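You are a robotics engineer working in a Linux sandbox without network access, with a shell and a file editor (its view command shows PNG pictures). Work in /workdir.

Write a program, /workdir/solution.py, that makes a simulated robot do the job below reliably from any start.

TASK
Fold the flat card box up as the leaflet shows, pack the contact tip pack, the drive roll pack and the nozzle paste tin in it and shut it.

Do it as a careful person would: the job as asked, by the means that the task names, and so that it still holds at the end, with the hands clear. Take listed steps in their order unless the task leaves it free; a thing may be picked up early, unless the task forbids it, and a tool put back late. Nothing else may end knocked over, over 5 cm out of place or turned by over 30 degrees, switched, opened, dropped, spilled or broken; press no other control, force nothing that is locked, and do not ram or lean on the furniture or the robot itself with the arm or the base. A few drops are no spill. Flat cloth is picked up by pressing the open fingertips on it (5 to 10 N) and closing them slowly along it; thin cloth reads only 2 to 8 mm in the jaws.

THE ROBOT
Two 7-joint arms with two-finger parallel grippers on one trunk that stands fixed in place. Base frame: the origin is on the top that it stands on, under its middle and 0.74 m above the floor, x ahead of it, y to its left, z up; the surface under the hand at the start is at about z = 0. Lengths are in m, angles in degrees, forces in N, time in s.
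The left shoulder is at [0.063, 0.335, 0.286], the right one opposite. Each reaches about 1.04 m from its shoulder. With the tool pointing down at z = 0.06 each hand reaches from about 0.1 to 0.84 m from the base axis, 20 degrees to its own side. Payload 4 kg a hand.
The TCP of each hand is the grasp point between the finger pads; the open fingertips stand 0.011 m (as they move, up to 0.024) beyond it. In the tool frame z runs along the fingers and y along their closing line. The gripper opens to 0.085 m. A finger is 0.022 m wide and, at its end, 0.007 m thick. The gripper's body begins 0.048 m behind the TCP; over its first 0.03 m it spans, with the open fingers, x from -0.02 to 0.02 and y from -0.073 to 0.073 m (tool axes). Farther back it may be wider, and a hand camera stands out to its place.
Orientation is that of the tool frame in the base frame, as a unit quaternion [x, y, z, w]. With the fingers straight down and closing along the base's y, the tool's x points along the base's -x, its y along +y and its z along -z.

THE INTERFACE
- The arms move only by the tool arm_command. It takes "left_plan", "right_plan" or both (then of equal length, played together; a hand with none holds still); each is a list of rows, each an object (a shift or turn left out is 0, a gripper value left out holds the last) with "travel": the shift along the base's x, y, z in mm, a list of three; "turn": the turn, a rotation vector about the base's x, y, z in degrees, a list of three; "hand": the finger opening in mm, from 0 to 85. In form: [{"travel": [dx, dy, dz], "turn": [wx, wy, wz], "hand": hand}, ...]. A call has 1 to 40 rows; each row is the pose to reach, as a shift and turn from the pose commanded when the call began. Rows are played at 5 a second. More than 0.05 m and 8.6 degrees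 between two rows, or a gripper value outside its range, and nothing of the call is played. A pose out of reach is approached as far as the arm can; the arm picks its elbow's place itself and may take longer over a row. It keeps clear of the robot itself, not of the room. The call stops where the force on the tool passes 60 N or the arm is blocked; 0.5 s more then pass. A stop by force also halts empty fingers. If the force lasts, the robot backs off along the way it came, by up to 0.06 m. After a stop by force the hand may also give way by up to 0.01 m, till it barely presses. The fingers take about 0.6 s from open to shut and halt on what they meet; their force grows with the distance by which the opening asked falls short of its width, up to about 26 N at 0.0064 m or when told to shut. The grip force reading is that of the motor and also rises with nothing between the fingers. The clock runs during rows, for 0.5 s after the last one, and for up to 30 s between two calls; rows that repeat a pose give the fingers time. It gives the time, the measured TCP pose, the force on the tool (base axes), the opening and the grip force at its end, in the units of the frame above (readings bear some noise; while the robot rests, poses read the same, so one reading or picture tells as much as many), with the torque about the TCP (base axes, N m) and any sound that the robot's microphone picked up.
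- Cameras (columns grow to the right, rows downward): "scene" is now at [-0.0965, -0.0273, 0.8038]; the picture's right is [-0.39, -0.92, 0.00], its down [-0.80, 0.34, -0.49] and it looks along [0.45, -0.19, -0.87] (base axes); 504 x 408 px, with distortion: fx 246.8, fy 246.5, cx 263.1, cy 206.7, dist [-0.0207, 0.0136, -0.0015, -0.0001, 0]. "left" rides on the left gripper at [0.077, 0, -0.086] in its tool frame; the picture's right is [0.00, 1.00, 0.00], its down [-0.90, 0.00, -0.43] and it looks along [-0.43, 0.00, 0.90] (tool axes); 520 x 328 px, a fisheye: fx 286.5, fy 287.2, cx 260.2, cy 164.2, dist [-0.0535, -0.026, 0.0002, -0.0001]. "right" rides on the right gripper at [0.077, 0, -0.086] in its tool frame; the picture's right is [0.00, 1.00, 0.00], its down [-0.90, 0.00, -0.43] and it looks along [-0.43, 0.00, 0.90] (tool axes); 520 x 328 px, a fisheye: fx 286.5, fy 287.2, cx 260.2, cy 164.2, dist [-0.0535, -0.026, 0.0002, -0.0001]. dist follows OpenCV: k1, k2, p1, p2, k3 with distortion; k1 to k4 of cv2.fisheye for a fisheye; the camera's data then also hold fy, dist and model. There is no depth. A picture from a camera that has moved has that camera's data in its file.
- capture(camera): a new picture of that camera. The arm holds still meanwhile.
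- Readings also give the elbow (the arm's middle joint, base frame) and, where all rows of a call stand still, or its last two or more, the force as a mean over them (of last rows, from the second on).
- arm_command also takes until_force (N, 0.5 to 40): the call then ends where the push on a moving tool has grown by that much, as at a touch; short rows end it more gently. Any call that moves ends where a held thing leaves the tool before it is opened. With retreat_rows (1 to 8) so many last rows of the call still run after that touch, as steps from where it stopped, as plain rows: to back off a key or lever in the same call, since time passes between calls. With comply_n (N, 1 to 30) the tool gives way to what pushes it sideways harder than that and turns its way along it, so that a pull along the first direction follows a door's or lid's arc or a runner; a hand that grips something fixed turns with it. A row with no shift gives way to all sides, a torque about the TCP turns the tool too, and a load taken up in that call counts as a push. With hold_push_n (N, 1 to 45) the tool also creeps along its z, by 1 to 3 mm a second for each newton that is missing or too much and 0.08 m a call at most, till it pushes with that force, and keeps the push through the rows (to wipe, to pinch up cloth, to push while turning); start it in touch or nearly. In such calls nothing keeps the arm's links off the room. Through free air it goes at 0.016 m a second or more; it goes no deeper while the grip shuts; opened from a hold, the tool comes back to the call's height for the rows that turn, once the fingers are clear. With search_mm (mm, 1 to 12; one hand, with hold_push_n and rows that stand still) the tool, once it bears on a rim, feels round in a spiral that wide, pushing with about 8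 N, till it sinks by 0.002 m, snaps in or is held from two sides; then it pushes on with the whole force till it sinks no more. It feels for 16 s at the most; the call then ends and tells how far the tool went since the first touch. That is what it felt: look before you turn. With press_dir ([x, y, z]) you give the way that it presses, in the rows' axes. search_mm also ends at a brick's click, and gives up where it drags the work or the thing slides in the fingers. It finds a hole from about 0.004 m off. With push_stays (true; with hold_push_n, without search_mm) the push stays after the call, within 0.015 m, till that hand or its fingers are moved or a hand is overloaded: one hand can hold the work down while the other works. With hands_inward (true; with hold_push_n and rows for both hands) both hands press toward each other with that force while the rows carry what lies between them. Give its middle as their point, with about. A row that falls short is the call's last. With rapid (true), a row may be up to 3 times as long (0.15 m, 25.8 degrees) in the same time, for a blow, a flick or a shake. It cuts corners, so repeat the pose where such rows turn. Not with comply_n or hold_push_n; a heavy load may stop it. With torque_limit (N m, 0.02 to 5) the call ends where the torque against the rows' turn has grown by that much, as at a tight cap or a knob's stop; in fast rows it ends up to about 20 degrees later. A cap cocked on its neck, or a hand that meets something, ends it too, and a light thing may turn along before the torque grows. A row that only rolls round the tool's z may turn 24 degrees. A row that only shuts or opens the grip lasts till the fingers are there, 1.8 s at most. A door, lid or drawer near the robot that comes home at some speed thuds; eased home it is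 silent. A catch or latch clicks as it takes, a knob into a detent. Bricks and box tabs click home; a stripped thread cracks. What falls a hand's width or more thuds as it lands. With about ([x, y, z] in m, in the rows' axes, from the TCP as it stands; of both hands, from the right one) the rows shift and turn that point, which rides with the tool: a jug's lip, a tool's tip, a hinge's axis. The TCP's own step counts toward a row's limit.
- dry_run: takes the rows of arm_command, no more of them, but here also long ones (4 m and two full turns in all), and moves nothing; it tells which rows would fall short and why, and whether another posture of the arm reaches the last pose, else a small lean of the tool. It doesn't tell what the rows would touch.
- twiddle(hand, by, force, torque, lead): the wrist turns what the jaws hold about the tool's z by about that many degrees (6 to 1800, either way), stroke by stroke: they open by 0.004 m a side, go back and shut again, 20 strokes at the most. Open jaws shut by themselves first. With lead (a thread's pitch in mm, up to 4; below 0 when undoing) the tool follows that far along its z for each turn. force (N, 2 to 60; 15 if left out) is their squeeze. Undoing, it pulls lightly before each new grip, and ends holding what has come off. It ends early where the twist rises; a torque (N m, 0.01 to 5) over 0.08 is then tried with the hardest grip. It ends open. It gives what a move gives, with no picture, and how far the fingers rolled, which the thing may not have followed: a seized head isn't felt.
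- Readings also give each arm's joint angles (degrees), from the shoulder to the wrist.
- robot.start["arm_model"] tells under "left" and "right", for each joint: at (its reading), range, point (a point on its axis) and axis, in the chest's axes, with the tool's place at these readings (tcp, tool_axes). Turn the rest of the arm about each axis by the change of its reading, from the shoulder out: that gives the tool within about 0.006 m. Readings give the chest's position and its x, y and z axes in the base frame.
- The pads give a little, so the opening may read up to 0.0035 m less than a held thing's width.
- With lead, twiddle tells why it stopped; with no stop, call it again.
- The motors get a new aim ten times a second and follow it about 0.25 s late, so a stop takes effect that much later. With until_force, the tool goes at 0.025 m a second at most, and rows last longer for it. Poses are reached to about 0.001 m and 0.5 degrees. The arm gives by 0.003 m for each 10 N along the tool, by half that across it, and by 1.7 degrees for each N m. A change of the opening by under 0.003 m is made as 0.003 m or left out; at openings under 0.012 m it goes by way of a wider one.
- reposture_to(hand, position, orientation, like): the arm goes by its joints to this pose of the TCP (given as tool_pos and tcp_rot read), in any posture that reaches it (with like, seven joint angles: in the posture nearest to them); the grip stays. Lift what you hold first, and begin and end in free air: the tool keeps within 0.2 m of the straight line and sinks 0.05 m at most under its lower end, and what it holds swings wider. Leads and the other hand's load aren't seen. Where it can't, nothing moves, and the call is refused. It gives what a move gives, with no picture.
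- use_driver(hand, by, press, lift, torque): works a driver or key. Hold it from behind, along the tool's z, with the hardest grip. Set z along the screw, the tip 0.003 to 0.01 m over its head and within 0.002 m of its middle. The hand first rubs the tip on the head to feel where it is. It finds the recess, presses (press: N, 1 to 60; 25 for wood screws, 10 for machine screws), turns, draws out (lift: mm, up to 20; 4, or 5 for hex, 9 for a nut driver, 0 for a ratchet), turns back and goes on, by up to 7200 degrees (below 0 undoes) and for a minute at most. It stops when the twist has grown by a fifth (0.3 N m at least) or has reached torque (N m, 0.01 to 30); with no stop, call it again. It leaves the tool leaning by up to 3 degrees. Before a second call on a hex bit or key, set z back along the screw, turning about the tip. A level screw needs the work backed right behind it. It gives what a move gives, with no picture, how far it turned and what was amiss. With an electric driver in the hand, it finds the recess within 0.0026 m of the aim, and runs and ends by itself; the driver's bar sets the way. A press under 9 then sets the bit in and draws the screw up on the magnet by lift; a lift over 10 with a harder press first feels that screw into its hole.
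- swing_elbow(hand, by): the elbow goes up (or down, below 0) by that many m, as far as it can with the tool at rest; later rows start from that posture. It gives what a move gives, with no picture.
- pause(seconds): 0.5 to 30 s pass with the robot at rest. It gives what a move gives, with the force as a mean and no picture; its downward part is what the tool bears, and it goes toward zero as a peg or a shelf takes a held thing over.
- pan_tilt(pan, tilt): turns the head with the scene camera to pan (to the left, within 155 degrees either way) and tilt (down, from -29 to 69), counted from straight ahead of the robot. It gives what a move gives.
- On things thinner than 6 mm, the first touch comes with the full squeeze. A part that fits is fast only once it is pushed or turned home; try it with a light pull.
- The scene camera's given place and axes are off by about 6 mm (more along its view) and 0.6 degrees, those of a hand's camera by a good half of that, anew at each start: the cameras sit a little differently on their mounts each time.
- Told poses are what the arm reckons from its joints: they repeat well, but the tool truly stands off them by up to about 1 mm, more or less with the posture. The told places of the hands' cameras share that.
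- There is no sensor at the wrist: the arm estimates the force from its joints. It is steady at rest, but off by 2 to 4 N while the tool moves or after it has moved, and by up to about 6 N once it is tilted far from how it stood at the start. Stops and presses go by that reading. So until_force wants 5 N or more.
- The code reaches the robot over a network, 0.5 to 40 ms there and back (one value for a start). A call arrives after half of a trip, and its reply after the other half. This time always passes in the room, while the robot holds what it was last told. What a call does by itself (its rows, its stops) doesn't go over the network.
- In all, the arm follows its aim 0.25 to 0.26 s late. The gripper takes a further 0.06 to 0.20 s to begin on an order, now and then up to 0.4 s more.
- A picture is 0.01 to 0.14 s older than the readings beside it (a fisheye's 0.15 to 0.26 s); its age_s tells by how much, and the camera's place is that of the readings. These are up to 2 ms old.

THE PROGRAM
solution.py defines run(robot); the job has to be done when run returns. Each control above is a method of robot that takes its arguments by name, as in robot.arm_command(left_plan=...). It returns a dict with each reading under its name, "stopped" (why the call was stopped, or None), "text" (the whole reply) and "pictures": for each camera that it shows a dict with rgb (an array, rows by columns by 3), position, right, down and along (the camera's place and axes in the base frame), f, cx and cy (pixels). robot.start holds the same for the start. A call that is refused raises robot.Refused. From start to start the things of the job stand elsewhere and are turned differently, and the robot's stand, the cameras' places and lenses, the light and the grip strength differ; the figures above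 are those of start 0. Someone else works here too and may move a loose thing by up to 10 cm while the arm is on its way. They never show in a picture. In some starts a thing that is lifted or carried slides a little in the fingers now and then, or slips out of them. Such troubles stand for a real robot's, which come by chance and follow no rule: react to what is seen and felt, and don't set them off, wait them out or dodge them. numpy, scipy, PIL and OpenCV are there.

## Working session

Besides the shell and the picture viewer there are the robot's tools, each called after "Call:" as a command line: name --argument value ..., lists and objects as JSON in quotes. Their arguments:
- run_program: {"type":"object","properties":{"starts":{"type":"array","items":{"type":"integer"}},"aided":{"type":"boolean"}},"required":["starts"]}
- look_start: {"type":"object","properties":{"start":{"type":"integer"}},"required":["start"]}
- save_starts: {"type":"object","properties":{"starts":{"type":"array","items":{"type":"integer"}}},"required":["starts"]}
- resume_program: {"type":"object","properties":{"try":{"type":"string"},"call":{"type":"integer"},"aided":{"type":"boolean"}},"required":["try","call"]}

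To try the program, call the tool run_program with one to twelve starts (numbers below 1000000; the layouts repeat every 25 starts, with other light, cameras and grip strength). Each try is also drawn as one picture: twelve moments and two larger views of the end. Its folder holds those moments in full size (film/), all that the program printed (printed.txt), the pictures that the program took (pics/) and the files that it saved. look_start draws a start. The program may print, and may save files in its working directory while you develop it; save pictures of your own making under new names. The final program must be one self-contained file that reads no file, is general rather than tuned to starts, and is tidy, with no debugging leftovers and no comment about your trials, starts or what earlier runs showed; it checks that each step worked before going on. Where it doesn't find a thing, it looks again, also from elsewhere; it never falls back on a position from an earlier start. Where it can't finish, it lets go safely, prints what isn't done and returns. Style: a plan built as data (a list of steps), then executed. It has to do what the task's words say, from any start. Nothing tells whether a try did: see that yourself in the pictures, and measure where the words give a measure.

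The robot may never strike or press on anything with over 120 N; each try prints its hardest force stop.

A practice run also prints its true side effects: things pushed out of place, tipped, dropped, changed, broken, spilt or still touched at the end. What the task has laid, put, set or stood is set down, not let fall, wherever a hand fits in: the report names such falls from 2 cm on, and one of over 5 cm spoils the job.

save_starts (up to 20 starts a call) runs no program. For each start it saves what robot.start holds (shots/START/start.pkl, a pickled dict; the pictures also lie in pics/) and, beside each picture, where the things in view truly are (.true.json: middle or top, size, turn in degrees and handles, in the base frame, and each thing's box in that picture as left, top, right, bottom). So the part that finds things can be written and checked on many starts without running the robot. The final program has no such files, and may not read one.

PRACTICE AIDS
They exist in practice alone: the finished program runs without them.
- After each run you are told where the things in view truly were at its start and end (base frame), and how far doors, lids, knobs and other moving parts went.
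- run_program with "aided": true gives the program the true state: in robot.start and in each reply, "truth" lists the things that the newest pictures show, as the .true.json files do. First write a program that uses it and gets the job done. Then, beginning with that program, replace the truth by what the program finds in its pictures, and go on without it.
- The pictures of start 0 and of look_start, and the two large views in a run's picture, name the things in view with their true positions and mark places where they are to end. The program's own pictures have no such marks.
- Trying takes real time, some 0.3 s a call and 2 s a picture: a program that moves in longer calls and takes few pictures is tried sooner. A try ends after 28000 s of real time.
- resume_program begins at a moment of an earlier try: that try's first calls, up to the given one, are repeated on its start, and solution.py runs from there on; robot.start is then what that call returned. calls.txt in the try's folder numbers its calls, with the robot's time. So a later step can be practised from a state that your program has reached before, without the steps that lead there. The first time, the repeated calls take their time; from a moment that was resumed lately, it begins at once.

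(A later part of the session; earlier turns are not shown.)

```bash
cd /workdir; ls; wc -l src/* dev/*.py dev/*.sh
```

```text
dev
pics
runs
shots
solution.py
src
src_v1
start0
   134 src/a_geometry.py
   102 src/b_arm.py
   134 src/c_world.py
   290 src/d_plan.py
   138 src/e_rig.py
   205 src/f1_view.py
   293 src/g_ops.py
    94 src/h_cell.py
   241 src/i_steps.py
    45 dev/aided.py
   117 dev/base.py
   117 dev/base_old.py
    27 dev/cam.py
    27 dev/close1.py
    19 dev/colors.py
    40 dev/debug.py
     2 dev/e.py
    18 dev/fitk.py
    13 dev/full.py
     2 dev/g.py
    29 dev/kin.py
    12 dev/kin0.py
    67 dev/lib0.py
    24 dev/load.py
    42 dev/mock.py
    15 dev/mosaic.py
    10 dev/near.py
    36 dev/ops.py
   113 dev/proto.py
     8 dev/sheet.py
     2 dev/sub.py
    13 dev/t_mask.py
    17 dev/t_survey.py
     4 dev/allmock.sh
     3 dev/mk.sh
  2453 total
```

```bash
cd /workdir; cat src/a_geometry.py src/b_arm.py
```

```text
"""Fold a flat mailer box, pack three spares in it and shut it.

Lengths are in mm and angles in degrees. A pose is a 4x4 matrix; that of a hand has its origin
at the tip of the shut fingers. The box frame lies under the middle of the box's floor, with y
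toward the lid.
"""
import re
from dataclasses import dataclass, field, replace
from functools import cached_property
from itertools import product

import cv2
import numpy as np
from scipy import ndimage
from scipy.spatial.transform import Rotation

X, Y, Z = np.eye(3)
HANDS = ("left", "right")
OTHER = {"left": "right", "right": "left"}


class Trouble(Exception):
    """A step did not go as it should."""


# ---------------------------------------------------------------- geometry

def vec(*values):
    return np.array(values, float)


def norm(v):
    return np.sqrt(np.einsum("...i,...i", v, v))


def unit(v):
    return v / norm(v)[..., None]


def cos_sin(angle):
    return np.cos(np.radians(angle)), np.sin(np.radians(angle))


def turn(axis, angle):
    return cv2.Rodrigues(unit(axis) * np.radians(angle))[0]


def pose(place, axes=np.eye(3)):
    result = np.eye(4)
    result[:3, :3], result[:3, 3] = axes, place
    return result


def flat_pose(x, y, yaw):
    return pose([x, y, 0], turn(Z, yaw))


def yaw_of(frame):
    return np.degrees(np.arctan2(frame[1, 0], frame[0, 0]))


def wrap(angle):
    return (angle + 180) % 360 - 180


def apply(frame, points):
    return points @ frame[:3, :3].T + frame[:3, 3]


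def unapply(frame, points):
    return (points - frame[:3, 3]) @ frame[:3, :3]


def about(point, axis, angle):
    rotation = turn(axis, angle)
    return pose(point - rotation @ point, rotation)


def shifted(frame, shift):
    return pose(shift) @ frame


def upright(camera_side, toward=X, lean=0):
    """Axes of a hand that points down, with its wrist leaning `toward` a level direction."""
    return turn(np.cross(Z, toward), lean) @ np.column_stack([camera_side, np.cross(-Z, camera_side), -Z])


def between(first, last, share):
    spin = Rotation.from_matrix(last[:3, :3] @ first[:3, :3].T).as_rotvec()
    return pose(first[:3, 3] + share * (last[:3, 3] - first[:3, 3]),
                Rotation.from_rotvec(share * spin).as_matrix() @ first[:3, :3])


def apart(first, last):
    """Distance and angle between two poses."""
    cosine = (np.trace(last[:3, :3] @ first[:3, :3].T) - 1) / 2
    return np.linalg.norm(last[:3, 3] - first[:3, 3]), np.degrees(np.arccos(np.clip(cosine, -1, 1)))


def placed(frames, points):
    """The points [m, 3] in each of the frames [n, 4, 4]."""
    return points @ np.swapaxes(frames[:, :3, :3], 1, 2) + frames[:, None, :3, 3]


def grid_frames(origin, xs, ys, yaws):
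    """The origin, shifted and turned about itself in all combinations."""
    x, y, yaw = np.meshgrid(xs, ys, np.radians(yaws), indexing="ij")
    frames = np.tile(np.eye(4), x.shape + (1, 1))
    frames[..., :3, :3], frames[..., 0, 3], frames[..., 1, 3] = spin_matrix(yaw, 0, 1), x, y
    return origin @ frames


def spin_matrix(angle, i, j):
    """Rotations from one axis toward another, by angles in radians."""
    result = np.zeros(np.shape(angle) + (3, 3))
    result[..., 3 - i - j, 3 - i - j] = 1
    result[..., i, i] = result[..., j, j] = np.cos(angle)
    result[..., j, i] = np.sin(angle)
    result[..., i, j] = -np.sin(angle)
    return result


def block_distance(points, frame, half):
    beyond = np.abs(unapply(frame, points)) - half
    largest = np.maximum(np.maximum(beyond[..., 0], beyond[..., 1]), beyond[..., 2])
    return norm(np.maximum(beyond, 0)) + np.minimum(largest, 0)


def rod_distance(points, start, end, radius):
    along, offset = end - start, points - start
    share = np.clip(offset @ along / (along @ along), 0, 1)
    return norm(offset - share[..., None] * along) - radius


# ---------------------------------------------------------------- the arms

SHOULDER = {"left": vec(60, 330, 285.8), "right": vec(60, -330, 285.8)}
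JOINT_SIGN = {"left": vec(-1, 1, 1, 1, 1, 1, 1), "right": vec(1, 1, -1, 1, -1, 1, -1)}
JOINT_LOW = vec(-175, -126, -175, 2, -175, -117, -175)
JOINT_HIGH = vec(175, 126, 175, 145, 175, 117, 175)
UPPER_ARM, FOREARM, WRIST_TO_TIP, TCP_TO_TIP = 420.8, 314.3, 333.5, 24.0
SWIVELS = vec(0, -15, 15, -30, 30, -50, 50)
ARM_RADIUS = 50

# Balls that cover the hand: x, y, distance behind the tip, radius, share of the opening added to y.
HAND_BALLS = np.array(
    [(0, side * y, back, radius, side * share) for side in (-1, 1) for y, back, radius, share in
     ((3.5, 10, 10, .5), (4, 29, 12, .5), (12, 52, 18, .5), (40, 84, 24, .13), (32, 108, 26, .15))]
    + [(0, 0, 85, 24, 0), (0, 0, 135, 41, 0), (-38, 0, 127, 24, 0), (78, 0, 124, 25, 0), (57, -24, 178, 30, 0),
       (57, 24, 178, 30, 0), (0, 0, 185, 47, 0), (0, 0, 235, 48, 0), (0, 0, 285, 50, 0), (0, 0, 333, 54, 0)])
BALL_RADII = np.r_[HAND_BALLS[:, 3], np.full(9, ARM_RADIUS)]


def tip_retreat(opening):
    """How far the fingertips draw back along the hand as they open."""
    return 57.15 * (0.9947 - np.sqrt(1 - (opening / 114.3 - 0.103) ** 2))


def swing(first, second):
    """Rotation about z by one angle and then about y by another, in radians."""
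    return spin_matrix(first, 0, 1) @ spin_matrix(second, 2, 0)


def forward(hand, joints):
    """Hand poses and elbows for joint angles."""
    q = np.moveaxis(np.radians(joints * JOINT_SIGN[hand]), -1, 0)
    upper = swing(q[0], q[1])
    fore = upper @ swing(q[2], q[3])
    tool = fore @ swing(q[4], q[5]) @ spin_matrix(q[6], 0, 1) * vec(-1, -1, 1)
    elbow = SHOULDER[hand] + UPPER_ARM * upper[..., 2]
    poses = np.zeros(tool.shape[:-2] + (4, 4))
    poses[..., :3, :3], poses[..., 3, 3] = tool, 1
    poses[..., :3, 3] = elbow + FOREARM * fore[..., 2] + WRIST_TO_TIP * tool[..., 2]
    return poses, elbow


def inverse(hand, poses, swivels=SWIVELS):
    """Joint angles [..., swivel, wrist flip, 7], elbows [..., swivel, 3] and the reach to spare."""
    reach = poses[..., None, :3, 3] - WRIST_TO_TIP * poses[..., None, :3, 2] - SHOULDER[hand]
    length = np.linalg.norm(reach, axis=-1, keepdims=True)
    line, span = reach / length, np.clip(length, 120, UPPER_ARM + FOREARM - 0.5)
    along = (UPPER_ARM ** 2 - FOREARM ** 2 + span ** 2) / (2 * span)
    up = unit(Z - line * line[..., 2:])
    cosine, sine = cos_sin(swivels[:, None])
    upper = along * line + np.sqrt(UPPER_ARM ** 2 - along ** 2) * (cosine * up + sine * np.cross(line, up))
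    ahead = np.where((upper[..., :2] * line[..., :2]).sum(-1) < 0, -1, 1)
    q1 = np.arctan2(ahead * upper[..., 1], ahead * upper[..., 0])
    q2 = ahead * np.arccos(np.clip(upper[..., 2] / UPPER_ARM, -1, 1))
    frame = swing(q1, q2)
    fore = np.einsum("...ji,...j->...i", frame, unit(span * line - upper))
    q3, q4 = np.arctan2(fore[..., 1], fore[..., 0]), np.arccos(np.clip(fore[..., 2], -1, 1))
    rest = np.swapaxes(frame @ swing(q3, q4), -1, -2) @ (poses[..., None, :3, :3] * vec(-1, -1, 1))
    joints = [np.stack([q1, q2, q3, q4, np.arctan2(flip * rest[..., 1, 2], flip * rest[..., 0, 2]),
                        flip * np.arccos(np.clip(rest[..., 2, 2], -1, 1)),
                        np.arctan2(flip * rest[..., 2, 1], -flip * rest[..., 2, 0])], -1) for flip in (1, -1)]
    return (np.degrees(np.stack(joints, -2)) * JOINT_SIGN[hand], SHOULDER[hand] + upper,
            UPPER_ARM + FOREARM - length[..., 0, 0])


def nearest_posture(hand, target, joints):
    options = inverse(hand, target, np.arange(-120, 121, 2.))[0].reshape(-1, 7)
    return options[np.argmin(((options - joints) ** 2).sum(-1))]


def compliance(hand, joints):
    """How far the fingertips give under a force, as a matrix in mm for each N."""
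    poses = forward(hand, np.vstack([joints, joints + 0.01 * np.eye(7)]))[0]
    levers, axes = (poses[1:, :3, 3] - poses[0, :3, 3]) / np.radians(0.01), poses[0, :3, :3]
    return 0.95e-6 * levers.T @ levers + axes @ np.diag([0.18, 0.18, 0.32]) @ axes.T


def hand_balls(poses, opening):
    local = np.stack(np.broadcast_arrays(
        HAND_BALLS[:, 0], HAND_BALLS[:, 1] + HAND_BALLS[:, 4] * np.asarray(opening)[..., None], -HAND_BALLS[:, 2]), -1)
    return local @ np.swapaxes(poses[..., :3, :3], -1, -2) + poses[..., None, :3, 3]


def arm_balls(hand, poses, elbow):
    wrist = poses[..., :3, 3] - WRIST_TO_TIP * poses[..., :3, 2]
    return np.stack([elbow + share * (wrist - elbow) for share in (.8, .6, .4, .2, 0)]
                    + [elbow + share * (SHOULDER[hand] - elbow) for share in (.17, .34, .5, .67)], -2)


def body_balls(hand, joints, opening):
    poses, elbow = forward(hand, joints)
    return np.concatenate([hand_balls(poses, opening), arm_balls(hand, poses, elbow)], -2)


def body_gap(first, second):
    """Clearance between each of some bodies [n, balls, 3] and each of some others [m, balls, 3]."""
    a, b = first.reshape(-1, 3), second.reshape(-1, 3)
    gaps = np.sqrt(np.maximum((a * a).sum(1)[:, None] + (b * b).sum(1) - 2 * a @ b.T, 0))
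    gaps = gaps.reshape(first.shape[:2] + second.shape[:2]) - BALL_RADII
    return (gaps.min(3) - BALL_RADII[:, None]).min(1)
```

```bash
cd /workdir; cat src/c_world.py
```

```text
# ---------------------------------------------------------------- the box and the room

CARD = 3.0
SIDE_X, EAR_Y, WALL_Y, WALL_HEIGHT, WALL_TOP = 86.5, 73.3, 76.6, 53.0, 7.0
LID_Y, FLAP_Y, WING_X, TUCK = 129.6, 273.0, 82.0, 45.0
INNER_EDGE = -188.0


@dataclass
class Panel:
    parent: str
    hinge: np.ndarray    # a point of the crease, in the flat blank
    out: np.ndarray      # from the crease toward the free edge
    outline: np.ndarray


def blank_panels():
    def panel(parent, hinge, out, outline):
        return Panel(parent, vec(*hinge, CARD / 2), out, np.array([(*point, CARD / 2) for point in outline], float))

    def both_halves(half):
        return half + [(-x, y) for x, y in reversed(half)]

    top, inner, edge = -WALL_Y - WALL_HEIGHT, -WALL_Y - WALL_HEIGHT - WALL_TOP, SIDE_X + WALL_HEIGHT
    panels = {
        "floor": panel(None, (0, 0), X, both_halves([(SIDE_X, -WALL_Y), (SIDE_X, WALL_Y)])),
        "front": panel("floor", (0, -WALL_Y), -Y, both_halves([(88, top), (88, -WALL_Y)])),
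        "top": panel("front", (0, top), -Y, both_halves([(82, inner), (82, top)])),
        "inner": panel("top", (0, inner), -Y, both_halves([(82, INNER_EDGE), (82, inner)])),
        "back": panel("floor", (0, WALL_Y), Y, both_halves([(88, WALL_Y), (88, LID_Y)])),
        "lid": panel("back", (0, LID_Y), Y, both_halves([(WING_X, LID_Y), (WING_X, FLAP_Y)])),
        "flap": panel("lid", (0, FLAP_Y), Y, both_halves([(78, FLAP_Y), (67, FLAP_Y + TUCK)]))}
    for sx in (1, -1):
        panels["side", sx] = panel("floor", (sx * SIDE_X, 0), sx * X, [
            (sx * SIDE_X, -EAR_Y), (sx * edge, -EAR_Y), (sx * edge, EAR_Y), (sx * SIDE_X, EAR_Y)])
        for sy in (1, -1):
            panels["ear", sx, sy] = panel(("side", sx), (sx * SIDE_X, sy * EAR_Y), sy * Y, [
                (sx * x, sy * y) for x, y in ((89.5, EAR_Y), (139, EAR_Y), (139, 114), (131, 132), (89.5, 132))])
        curve = [(WING_X + TUCK * sine, 185 - 52 * cosine) for cosine, sine in zip(*cos_sin(np.arange(0, 91, 15)))]
        panels["wing", sx] = panel("lid", (sx * WING_X, 200), sx * X, [
            (sx * x, y) for x, y in curve + [(WING_X + TUCK, 245), (WING_X, 268)]])
    return panels


def half_planes(outline):
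    """The sides of a convex outline as outward normals and offsets, repeated to a fixed number."""
    normals = unit(np.cross(np.roll(outline, -1, 0) - outline, Z))
    normals *= np.sign(((outline - outline.mean(0)) * normals).sum(1))[:, None]
    return np.resize(np.column_stack([normals[:, :2], (normals * outline).sum(1)]), (10, 3))


PANELS = blank_panels()
PANEL_SIDES = np.array([half_planes(panel.outline) for panel in PANELS.values()])


def panel_frames(angles):
    """For each panel, what takes a point of the flat blank to its place in the box frame."""
    frames = {None: about(WALL_Y * Y, -X, angles.get("tilt", 0))}
    for name, panel in PANELS.items():
        frames[name] = frames[panel.parent] @ about(panel.hinge, np.cross(panel.out, Z), angles.get(name, 0))
    return frames


def panel_blocks(angles):
    frames, blocks = panel_frames(angles), []
    for name, panel in PANELS.items():
        low, high = panel.outline.min(0), panel.outline.max(0)
        blocks.append((frames[name] @ pose((low + high) / 2), (high - low + CARD * Z) / 2))
    return blocks


def card_points(angles, spacing=14):
    """Points along the outlines of all panels, in the box frame."""
    frames, points = panel_frames(angles), []
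    for name, panel in PANELS.items():
        for a, b in zip(panel.outline, np.roll(panel.outline, -1, 0)):
            points.append(apply(frames[name], np.linspace(a, b, int(np.linalg.norm(b - a) / spacing) + 1, endpoint=False)))
    return np.vstack(points)


LEAFLET_FACE = np.array([(-210, -96.5, 0), (210, -96.5, 0), (210, 56, 265), (-210, 56, 265)], float)
LEAFLET_PLANES = np.array([(1, 0, 0, 210), (-1, 0, 0, 210), (0, 0, 1, 266), (0, -1, 0, 96.5), (0, 1, 0, 96.5),
                           (0, -0.867, 0.499, 84), (0, 0.989, 0.151, 97)])
TRUNK_RODS = [(vec(0, 0, -50), vec(0, 0, 40), 56), (vec(-15, 0, 100), vec(-170, 0, 780), 37),
              (vec(-170, 0, 800), vec(-97, 0, 800), 90)] + [(top * vec(1, 1, 0), top, 52) for top in SHOULDER.values()]
TRUNK_BALLS = np.array([(*point, radius) for start, end, radius in TRUNK_RODS[:2] + TRUNK_RODS[3:] + [(vec(0, 0, 85), vec(70, 0, 85), 32)]
                        for point in np.linspace(start, end, int(norm(end - start) / 30) + 1) if point[2] > 20])
TRUNK_PLATE = (pose([-25, 0, 85]), vec(120, 32, 16))


@dataclass
class Scene:
    """What is known of the bench and the things on it."""
    bench: np.ndarray = None         # its frame, with y toward the back wall
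    bench_half: np.ndarray = None
    leaflet: np.ndarray = None
    box: np.ndarray = None
    angles: dict = field(default_factory=dict)
    items: dict = field(default_factory=dict)

    def inset(self, points):
        """How far inside the bench's edges the points are."""
        local = np.abs(unapply(self.bench, points))
        return np.minimum(self.bench_half[0] - local[..., 0], self.bench_half[1] - local[..., 1])

    def distance(self, points, card=False):
        """From the points to the trunk, the back wall, the leaflet and the items. Flat card slides under the trunk."""
        gaps = [rod_distance(points, *rod) for rod in TRUNK_RODS] + [block_distance(points, *TRUNK_PLATE)]
        if card:
            gaps = [np.where(points[..., 2] < CARD, 99, np.min(gaps, 0))]
        rail = np.interp(points[..., 2], (140, 190, 260, 310), (8, 45, 45, 8))
        gaps.append(self.bench_half[1] - rail - unapply(self.bench, points)[..., 1])
        local = unapply(self.leaflet, points)
        gaps.append(np.max([local @ plane[:3] - plane[3] for plane in LEAFLET_PLANES], 0))
        gaps += [block_distance(points, frame, ITEMS[name].size * vec(.5, .5, 1)) for name, frame in self.items.items()]
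        return np.min(gaps, 0)

    def box_distance(self, points):
        local = unapply(self.box, points)
        return np.min([block_distance(local, *block) for block in panel_blocks(self.angles)], 0)


@dataclass
class Item:
    size: np.ndarray
    tint: tuple    # weights of warmth and greenness, and the least that their sum is on its coloured parts
    round: bool = False


ITEMS = {"contact tip pack": Item(vec(62, 42, 18), (-1, -1, 0.62)),
         "drive roll pack": Item(vec(75, 40, 18), (-0.1, 1, 0.18)),
         "nozzle paste tin": Item(vec(50, 50, 19), (0.05, -1, 0.13), True)}
```

```bash
cd /workdir; cat src/d_plan.py
```

```text
# ---------------------------------------------------------------- choosing postures and routes

@dataclass
class Way:
    """One way for a hand to do something: the poses that it passes, in the frame of the thing."""
    poses: np.ndarray
    opening: float = 0
    cost: float = 0
    detail: dict = field(default_factory=dict)
    hand: str = None
    joints: np.ndarray = None
    merit: float = -9


def rate(hand, ways, frame, scene):
    """Those of the ways that the hand can take, best first, each with its posture and merit."""
    poses = frame @ np.array([way.poses for way in ways])
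    opening = np.array([way.opening for way in ways], float)[:, None]
    span = norm(poses[..., :3, 3] - WRIST_TO_TIP * poses[..., :3, 2] - SHOULDER[hand])
    kept = np.flatnonzero((span.min(1) > 255) & (span.max(1) < 722))
    if not len(kept):
        return []
    room = (scene.distance(hand_balls(poses[kept], opening[kept])) - HAND_BALLS[:, 3]).min((1, 2))
    tips = poses[kept][..., :3, 3]
    room = np.minimum(room, np.where(tips[..., 2] < 2 * CARD, scene.inset(tips) - 10, np.inf).min(1))
    kept, room = kept[room > 6], room[room > 6]
    if not len(kept):
        return []
    joints, elbow, spare = inverse(hand, poses[kept])
    for k in range(1, joints.shape[1]):
        flipped = np.abs(joints[:, k, :, 0, 4] - joints[:, k - 1, :, 0, 4]) > 90
        joints[:, k] = np.where(flipped[..., None, None], joints[:, k, :, ::-1], joints[:, k])
    margin = (np.minimum(joints - JOINT_LOW, JOINT_HIGH - joints) * vec(1, 1, 1, 3, 1, 1, 1)).min((1, 4))
    jump = np.abs(np.diff(joints[..., :5], axis=1, prepend=joints[:, :1, ..., :5])).max((1, 4))
    jump = np.maximum(jump, np.abs(np.diff(joints[..., 6], axis=1, prepend=joints[:, :1, ..., 6])).max(1) - 90)
    arm_room = (scene.distance(arm_balls(hand, poses[kept][:, :, None], elbow)) - ARM_RADIUS).min((1, 3))
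    slack = np.minimum(np.minimum(margin / 25, (75 - jump) / 30), arm_room[..., None] / 40)
    slack = np.minimum(slack, np.minimum(np.minimum(room / 22, spare.min(1) / 45), 1)[:, None, None])
    twist = np.abs(joints[..., 4]).max(1)
    merit = np.where(slack > 0.28, slack - np.abs(SWIVELS)[:, None] / 250 - twist / 900, -9).reshape(len(kept), -1)
    joints = joints.reshape(joints.shape[:2] + (-1, 7))
    rated = [replace(ways[index], hand=hand, joints=joints[k, :, merit[k].argmax()], merit=merit[k].max() - ways[index].cost)
             for k, index in enumerate(kept) if merit[k].max() > -9]
    return sorted(rated, key=lambda way: -way.merit)


def best_single(ways, frame, scene, hands=HANDS):
    rated = [way for hand in hands for way in rate(hand, ways, frame, scene)[:1]]
    return max(rated, key=lambda way: way.merit, default=None)


@dataclass
class Choice:
    work: Way = None
    hold: Way = None
    merit: float = -9


def best_pair(works, holds, frame, scene):
    """The best working way and holding way that are in line and leave room for each other."""
    best = Choice()
    for hand in HANDS:
        workers = rate(hand, works, frame, scene)[:12]
        holders = rate(OTHER[hand], holds, frame, scene) if workers and workers[0].merit > best.merit else []
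        if not holders:
            continue
        held = body_balls(OTHER[hand], np.array([way.joints[-1] for way in holders]), 0)
        spots, merits = np.array([way.poses[1][:3, 3] for way in holders]), np.array([way.merit for way in holders])
        for work in workers:
            aside = np.abs(unapply(work.detail["frame"], spots)[:, 1]) if "frame" in work.detail else 0 * merits
            fit = np.flatnonzero((aside < 16) & (merits + 0.1 > best.merit))[:120]
            if work.merit > best.merit and len(fit):
                gap = body_gap(body_balls(hand, work.joints, work.opening), held[fit]).min(0)
                merit = np.minimum(np.minimum(work.merit, merits[fit] + 0.1), gap / 30) + 0.05 * (merits[fit] - 1)
                merit[gap < 9] = -9
                if merit.max() > best.merit:
                    best = Choice(work, holders[fit[merit.argmax()]], merit.max())
    return best


GOOD, FAIR = 0.42, 0.08
FOOTING = np.array([(-45, -40, 0), (45, -40, 0), (-45, 50, 0), (45, 50, 0), (0, 95, 0)], float)


@dataclass
class Job:
    """A piece of work on the box: its ways, the holds that go with it and the shapes that the box takes."""
    works: list
    holds: list
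    states: list
    footing: np.ndarray = field(default_factory=lambda: FOOTING)
    hands: tuple = HANDS

    @cached_property
    def card(self):
        return np.unique(np.vstack([card_points(angles, 20) for angles in self.states]).round(), axis=0)

    def choose(self, box, scene):
        raised = self.card[self.card[:, 2] > CARD]
        if scene.distance(apply(box, raised)).min() < 5 or scene.inset(apply(box, self.footing)).min() < 0:
            return Choice()
        if self.holds:
            return best_pair(self.works, self.holds, box, scene)
        work = best_single(self.works, box, scene, self.hands)
        return Choice(work, None, work.merit) if work else Choice()


def find_slide(start, goal, grips, scene):
    """The best way to slide the box straight from one place to another by one of the grips, if there is one."""
    distance, angle = apart(start, goal)
    frames = np.array([between(start, goal, share) for share in np.linspace(0, 1, int(distance / 12 + angle / 3) + 2)])
    room = scene.distance(placed(frames, card_points(scene.angles)), card=True)
    inset = scene.inset(placed(frames, FOOTING)).min(1)
    if (room < np.minimum(room[0] - 2, 5)).any() or inset.min() < min(inset[0] - 2, 8):
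        return None
    keys = [between(start, goal, share) for share in np.linspace(0, 1, int(angle / 30 + distance / 120) + 3)]
    ways = [replace(grip, poses=np.array([keys[0] @ grip.poses[0]] + [key @ grip.poses[1] for key in keys]
                                         + [keys[-1] @ grip.poses[0]]), detail={"grip": grip.poses[1], "goal": goal})
            for grip in grips]
    best = best_single(ways, np.eye(4), scene)
    return best if best and best.merit > FAIR else None


class Stations:
    """The places to which the box could be slid, on a grid of x, y and yaw around where it lies."""
    PITCH = 15
    # A rough hand: x, distance behind the tip and radius of its balls; the last is the wrist.
    BALLS = np.array([(0, 30, 16), (0, 110, 52), (66, 150, 42), (0, WRIST_TO_TIP, 54)])

    def __init__(self, scene, grips, turning):
        self.scene, self.grips = scene, grips
        self.corner = shifted(scene.bench, -scene.bench[:3, :2] @ (scene.bench_half + 90))
        cells = np.mgrid[tuple(slice(0, size, self.PITCH) for size in (*(2 * scene.bench_half + 180), 380))]
        self.field = scene.distance(apply(self.corner, np.moveaxis(cells, 0, -1)), card=True)
        steps = np.arange(-550, 551, 22)
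        frames = grid_frames(scene.box, steps, steps, np.arange(0, 360 if turning else 1, 9))
        self.shape, self.frames = frames.shape[:3], frames.reshape(-1, 4, 4)
        self.start = np.ravel_multi_index((len(steps) // 2, len(steps) // 2, 0), self.shape)

        inset = scene.inset(placed(self.frames, FOOTING)).min(1)
        nodes = np.flatnonzero(inset >= min(inset[self.start] - 1, 10))
        room = self.room(nodes, card_points(scene.angles, 30))
        free = room >= min(room[nodes == self.start][0] - 1, 6)
        nodes, room = nodes[free], room[free]
        movable = np.max([self.promise(hand, grips, nodes) for hand in HANDS], 0) > 0.25
        toll = np.full(len(self.frames), np.inf)
        toll[nodes[movable]] = 1 + np.clip((30 - room[movable]) / 10, 0, 3)
        self.effort = np.full(len(self.frames), np.inf)
        self.effort[self.start] = 0
        for _ in range(90):
            nearest = ndimage.minimum_filter(self.effort.reshape(self.shape), 3, mode=("nearest", "nearest", "wrap"))
            self.effort = np.minimum(self.effort, nearest.ravel() + toll)

    def gaps(self, points):
        cells = np.moveaxis(unapply(self.corner, points), -1, 0) / self.PITCH
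        return ndimage.map_coordinates(self.field, cells, order=1, mode="nearest")

    def room(self, nodes, points):
        return np.concatenate([self.gaps(placed(self.frames[part], points)).min(1)
                               for part in np.array_split(nodes, len(nodes) // 2000 + 1)])

    def promise(self, hand, ways, nodes):
        """A quick guess at the merit of the hand's best way at each of the nodes."""
        best = np.zeros(len(nodes))
        for index in np.random.default_rng(0).permutation(len(ways))[:14]:
            way = ways[index]
            balls = placed(way.poses[1::2], np.column_stack([self.BALLS[:, 0], 0 * self.BALLS[:, 0], -self.BALLS[:, 1]]))
            span = norm(placed(self.frames[nodes], balls[:, -1]) - SHOULDER[hand])
            merit = np.minimum(np.minimum(span.min(1) - 250, 735 - span.max(1)) / 45, 1) - way.cost
            better = np.flatnonzero(merit > best)
            room = self.gaps(placed(self.frames[nodes[better]], balls.reshape(-1, 3))) - np.tile(self.BALLS[:, 2], len(balls))
            best[better] = np.maximum(best[better], np.minimum(merit[better], room.min(1) / 22))
        return best

    def prospect(self, job, nodes):
        """The same for a whole job."""
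        merit = np.zeros(len(nodes))
        able = np.flatnonzero(self.scene.inset(placed(self.frames[nodes], np.vstack([FOOTING, job.footing]))).min(1) > 8)
        able = able[self.room(nodes[able], job.card[job.card[:, 2] > CARD][::7]) > 8]
        for hand in job.hands:
            work = self.promise(hand, job.works, nodes[able])
            fit, work = able[work > 0], work[work > 0]
            hold = self.promise(OTHER[hand], job.holds, nodes[fit]) if job.holds else 1
            merit[fit] = np.maximum(merit[fit], np.minimum(work, hold + 0.15))
        return np.minimum(merit, 0.8)

    def slides(self, node):
        """Straight slides that lead to the node, if there are any."""
        path, moves = [node], np.array(list(product((0, -1, 1), repeat=3)))
        while path[-1] != self.start:
            around = np.ravel_multi_index((np.unravel_index(path[-1], self.shape) + moves).T, self.shape, ("clip", "clip", "wrap"))
            path.append(around[self.effort[around].argmin()])
        slides, done = [], len(path) - 1
        while done > 0:
            for ahead in np.unique(np.linspace(0, done - 1, 8).astype(int)):
                slide = find_slide(self.frames[path[done]], self.frames[path[ahead]], self.grips, self.scene)
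                if slide:
                    break
            else:
                return None
            slides, done = slides + [slide], ahead
        return slides

    def find(self, jobs, later, least):
        """Slides to a place where one of the jobs has more than the least merit and the others are likely to."""
        nodes = np.flatnonzero(np.isfinite(self.effort))
        prospects = np.array([self.prospect(job, nodes) for job in jobs])
        nodes, prospects = nodes[prospects.max(0) > 0.2], prospects[:, prospects.max(0) > 0.2]
        if not len(nodes):
            return None
        rank = (prospects.max(0) + prospects.sum(0) + 0.5 * sum(self.prospect(job, nodes) for job in later)
                - self.effort[nodes] / 40)
        cells, best = np.array(np.unravel_index(nodes, self.shape)).T, None
        for attempt in range(70):
            k = rank.argmax()
            merit = max(jobs[j].choose(self.frames[nodes[k]], self.scene).merit for j in np.argsort(-prospects[:, k])[:2])
            slides = self.slides(nodes[k]) if merit > least else None
            if slides:
                best, least = slides, merit + 0.05
            if best and (least > GOOD + 0.15 or (least > GOOD and attempt > 20)):
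                break
            rank -= 0.5 * (np.abs(cells - cells[k]).max(1) <= 1) + 0.1 * (np.abs(cells - cells[k]).max(1) <= 3)
            rank[k] = -np.inf
        return best


class Router:
    """Finds joint-space routes for one arm through free air."""

    def __init__(self, hand, scene, opening, other_body):
        self.hand, self.scene, self.opening, self.other_body = hand, scene, opening, other_body

    def room(self, joints):
        balls = body_balls(self.hand, joints, self.opening)
        gaps = np.minimum(self.scene.distance(balls), balls[..., 2])
        if self.scene.box is not None:
            low = balls[..., 2] < 330
            gaps[low] = np.minimum(gaps[low], self.scene.box_distance(balls[low]))
        return np.minimum((gaps - BALL_RADII).min(-1), body_gap(balls, self.other_body[None])[:, 0])

    def clear(self, route):
        """Whether the route has ample room, or at least as much as its ends while it is near them."""
        samples = np.vstack([np.linspace(a, b, int(np.abs(b - a).max() / 2.5) + 2) for a, b in zip(route, route[1:])])
        room = self.room(samples)
        wanted = np.min([least + 0.8 * np.abs(samples - end).max(-1) for end, least in self.ends], 0)
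        return bool((room >= np.minimum(wanted, 30)).all())

    def lifted(self, joints, rng):
        target = forward(self.hand, joints)[0]
        shift = rng.normal(0, 1, 3) * vec(50, 50, 0) + rng.uniform(30, 330) * Z
        target = shifted(target, shift) @ pose(np.zeros(3), turn(rng.normal(size=3), rng.uniform(0, 25)))
        return nearest_posture(self.hand, target, joints)

    def route(self, start, goal):
        self.ends = list(zip((start, goal), self.room(np.array([start, goal])) - 3))
        if body_gap(body_balls(self.hand, goal[None], self.opening), self.other_body[None]).min() < 5:
            return None
        if self.clear([start, goal]):
            return [start, goal]
        rng = np.random.default_rng(0)
        trees = ([[start]], [[goal]])
        found = []
        for attempt in range(500):
            mine, theirs = trees[attempt % 2], trees[1 - attempt % 2]
            branch = mine[rng.integers(len(mine)) if attempt > 60 else 0]
            blend = rng.uniform(0, 0.7) * (rng.random() < 0.6)
            via = self.lifted(branch[-1] + blend * (theirs[0][0] - branch[-1]), rng)
            if (via < JOINT_LOW + 6).any() or (via > JOINT_HIGH - 6).any() or not self.clear([branch[-1], via]):
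                continue
            mine.append(branch + [via])
            for rest in sorted(theirs, key=lambda other: np.abs(other[-1] - via).max())[:3] + theirs[:1]:
                if self.clear([via, rest[-1]]):
                    found.append((mine[-1] + rest[::-1])[::1 - 2 * (attempt % 2)])
            if found and attempt > 24:
                return min(found, key=lambda route: np.linalg.norm(np.diff(route, axis=0), axis=1).sum())
        return None

    def strides(self, route):
        """The route in strides so short that the tool keeps near the straight line of each."""
        stops = []
        for a, b in zip(route, route[1:]):
            tips = forward(self.hand, np.linspace(a, b, 9))[0][:, :3, 3]
            bow = rod_distance(tips, tips[0], tips[-1] + 1e-3, 0).max()
            if bow > 90 or tips[:, 2].min() < tips[[0, -1], 2].min() - 25 or np.abs(b - a).max() > 120:
                stops += self.strides([a, (a + b) / 2, b])
            else:
                stops.append(b)
        return stops
```

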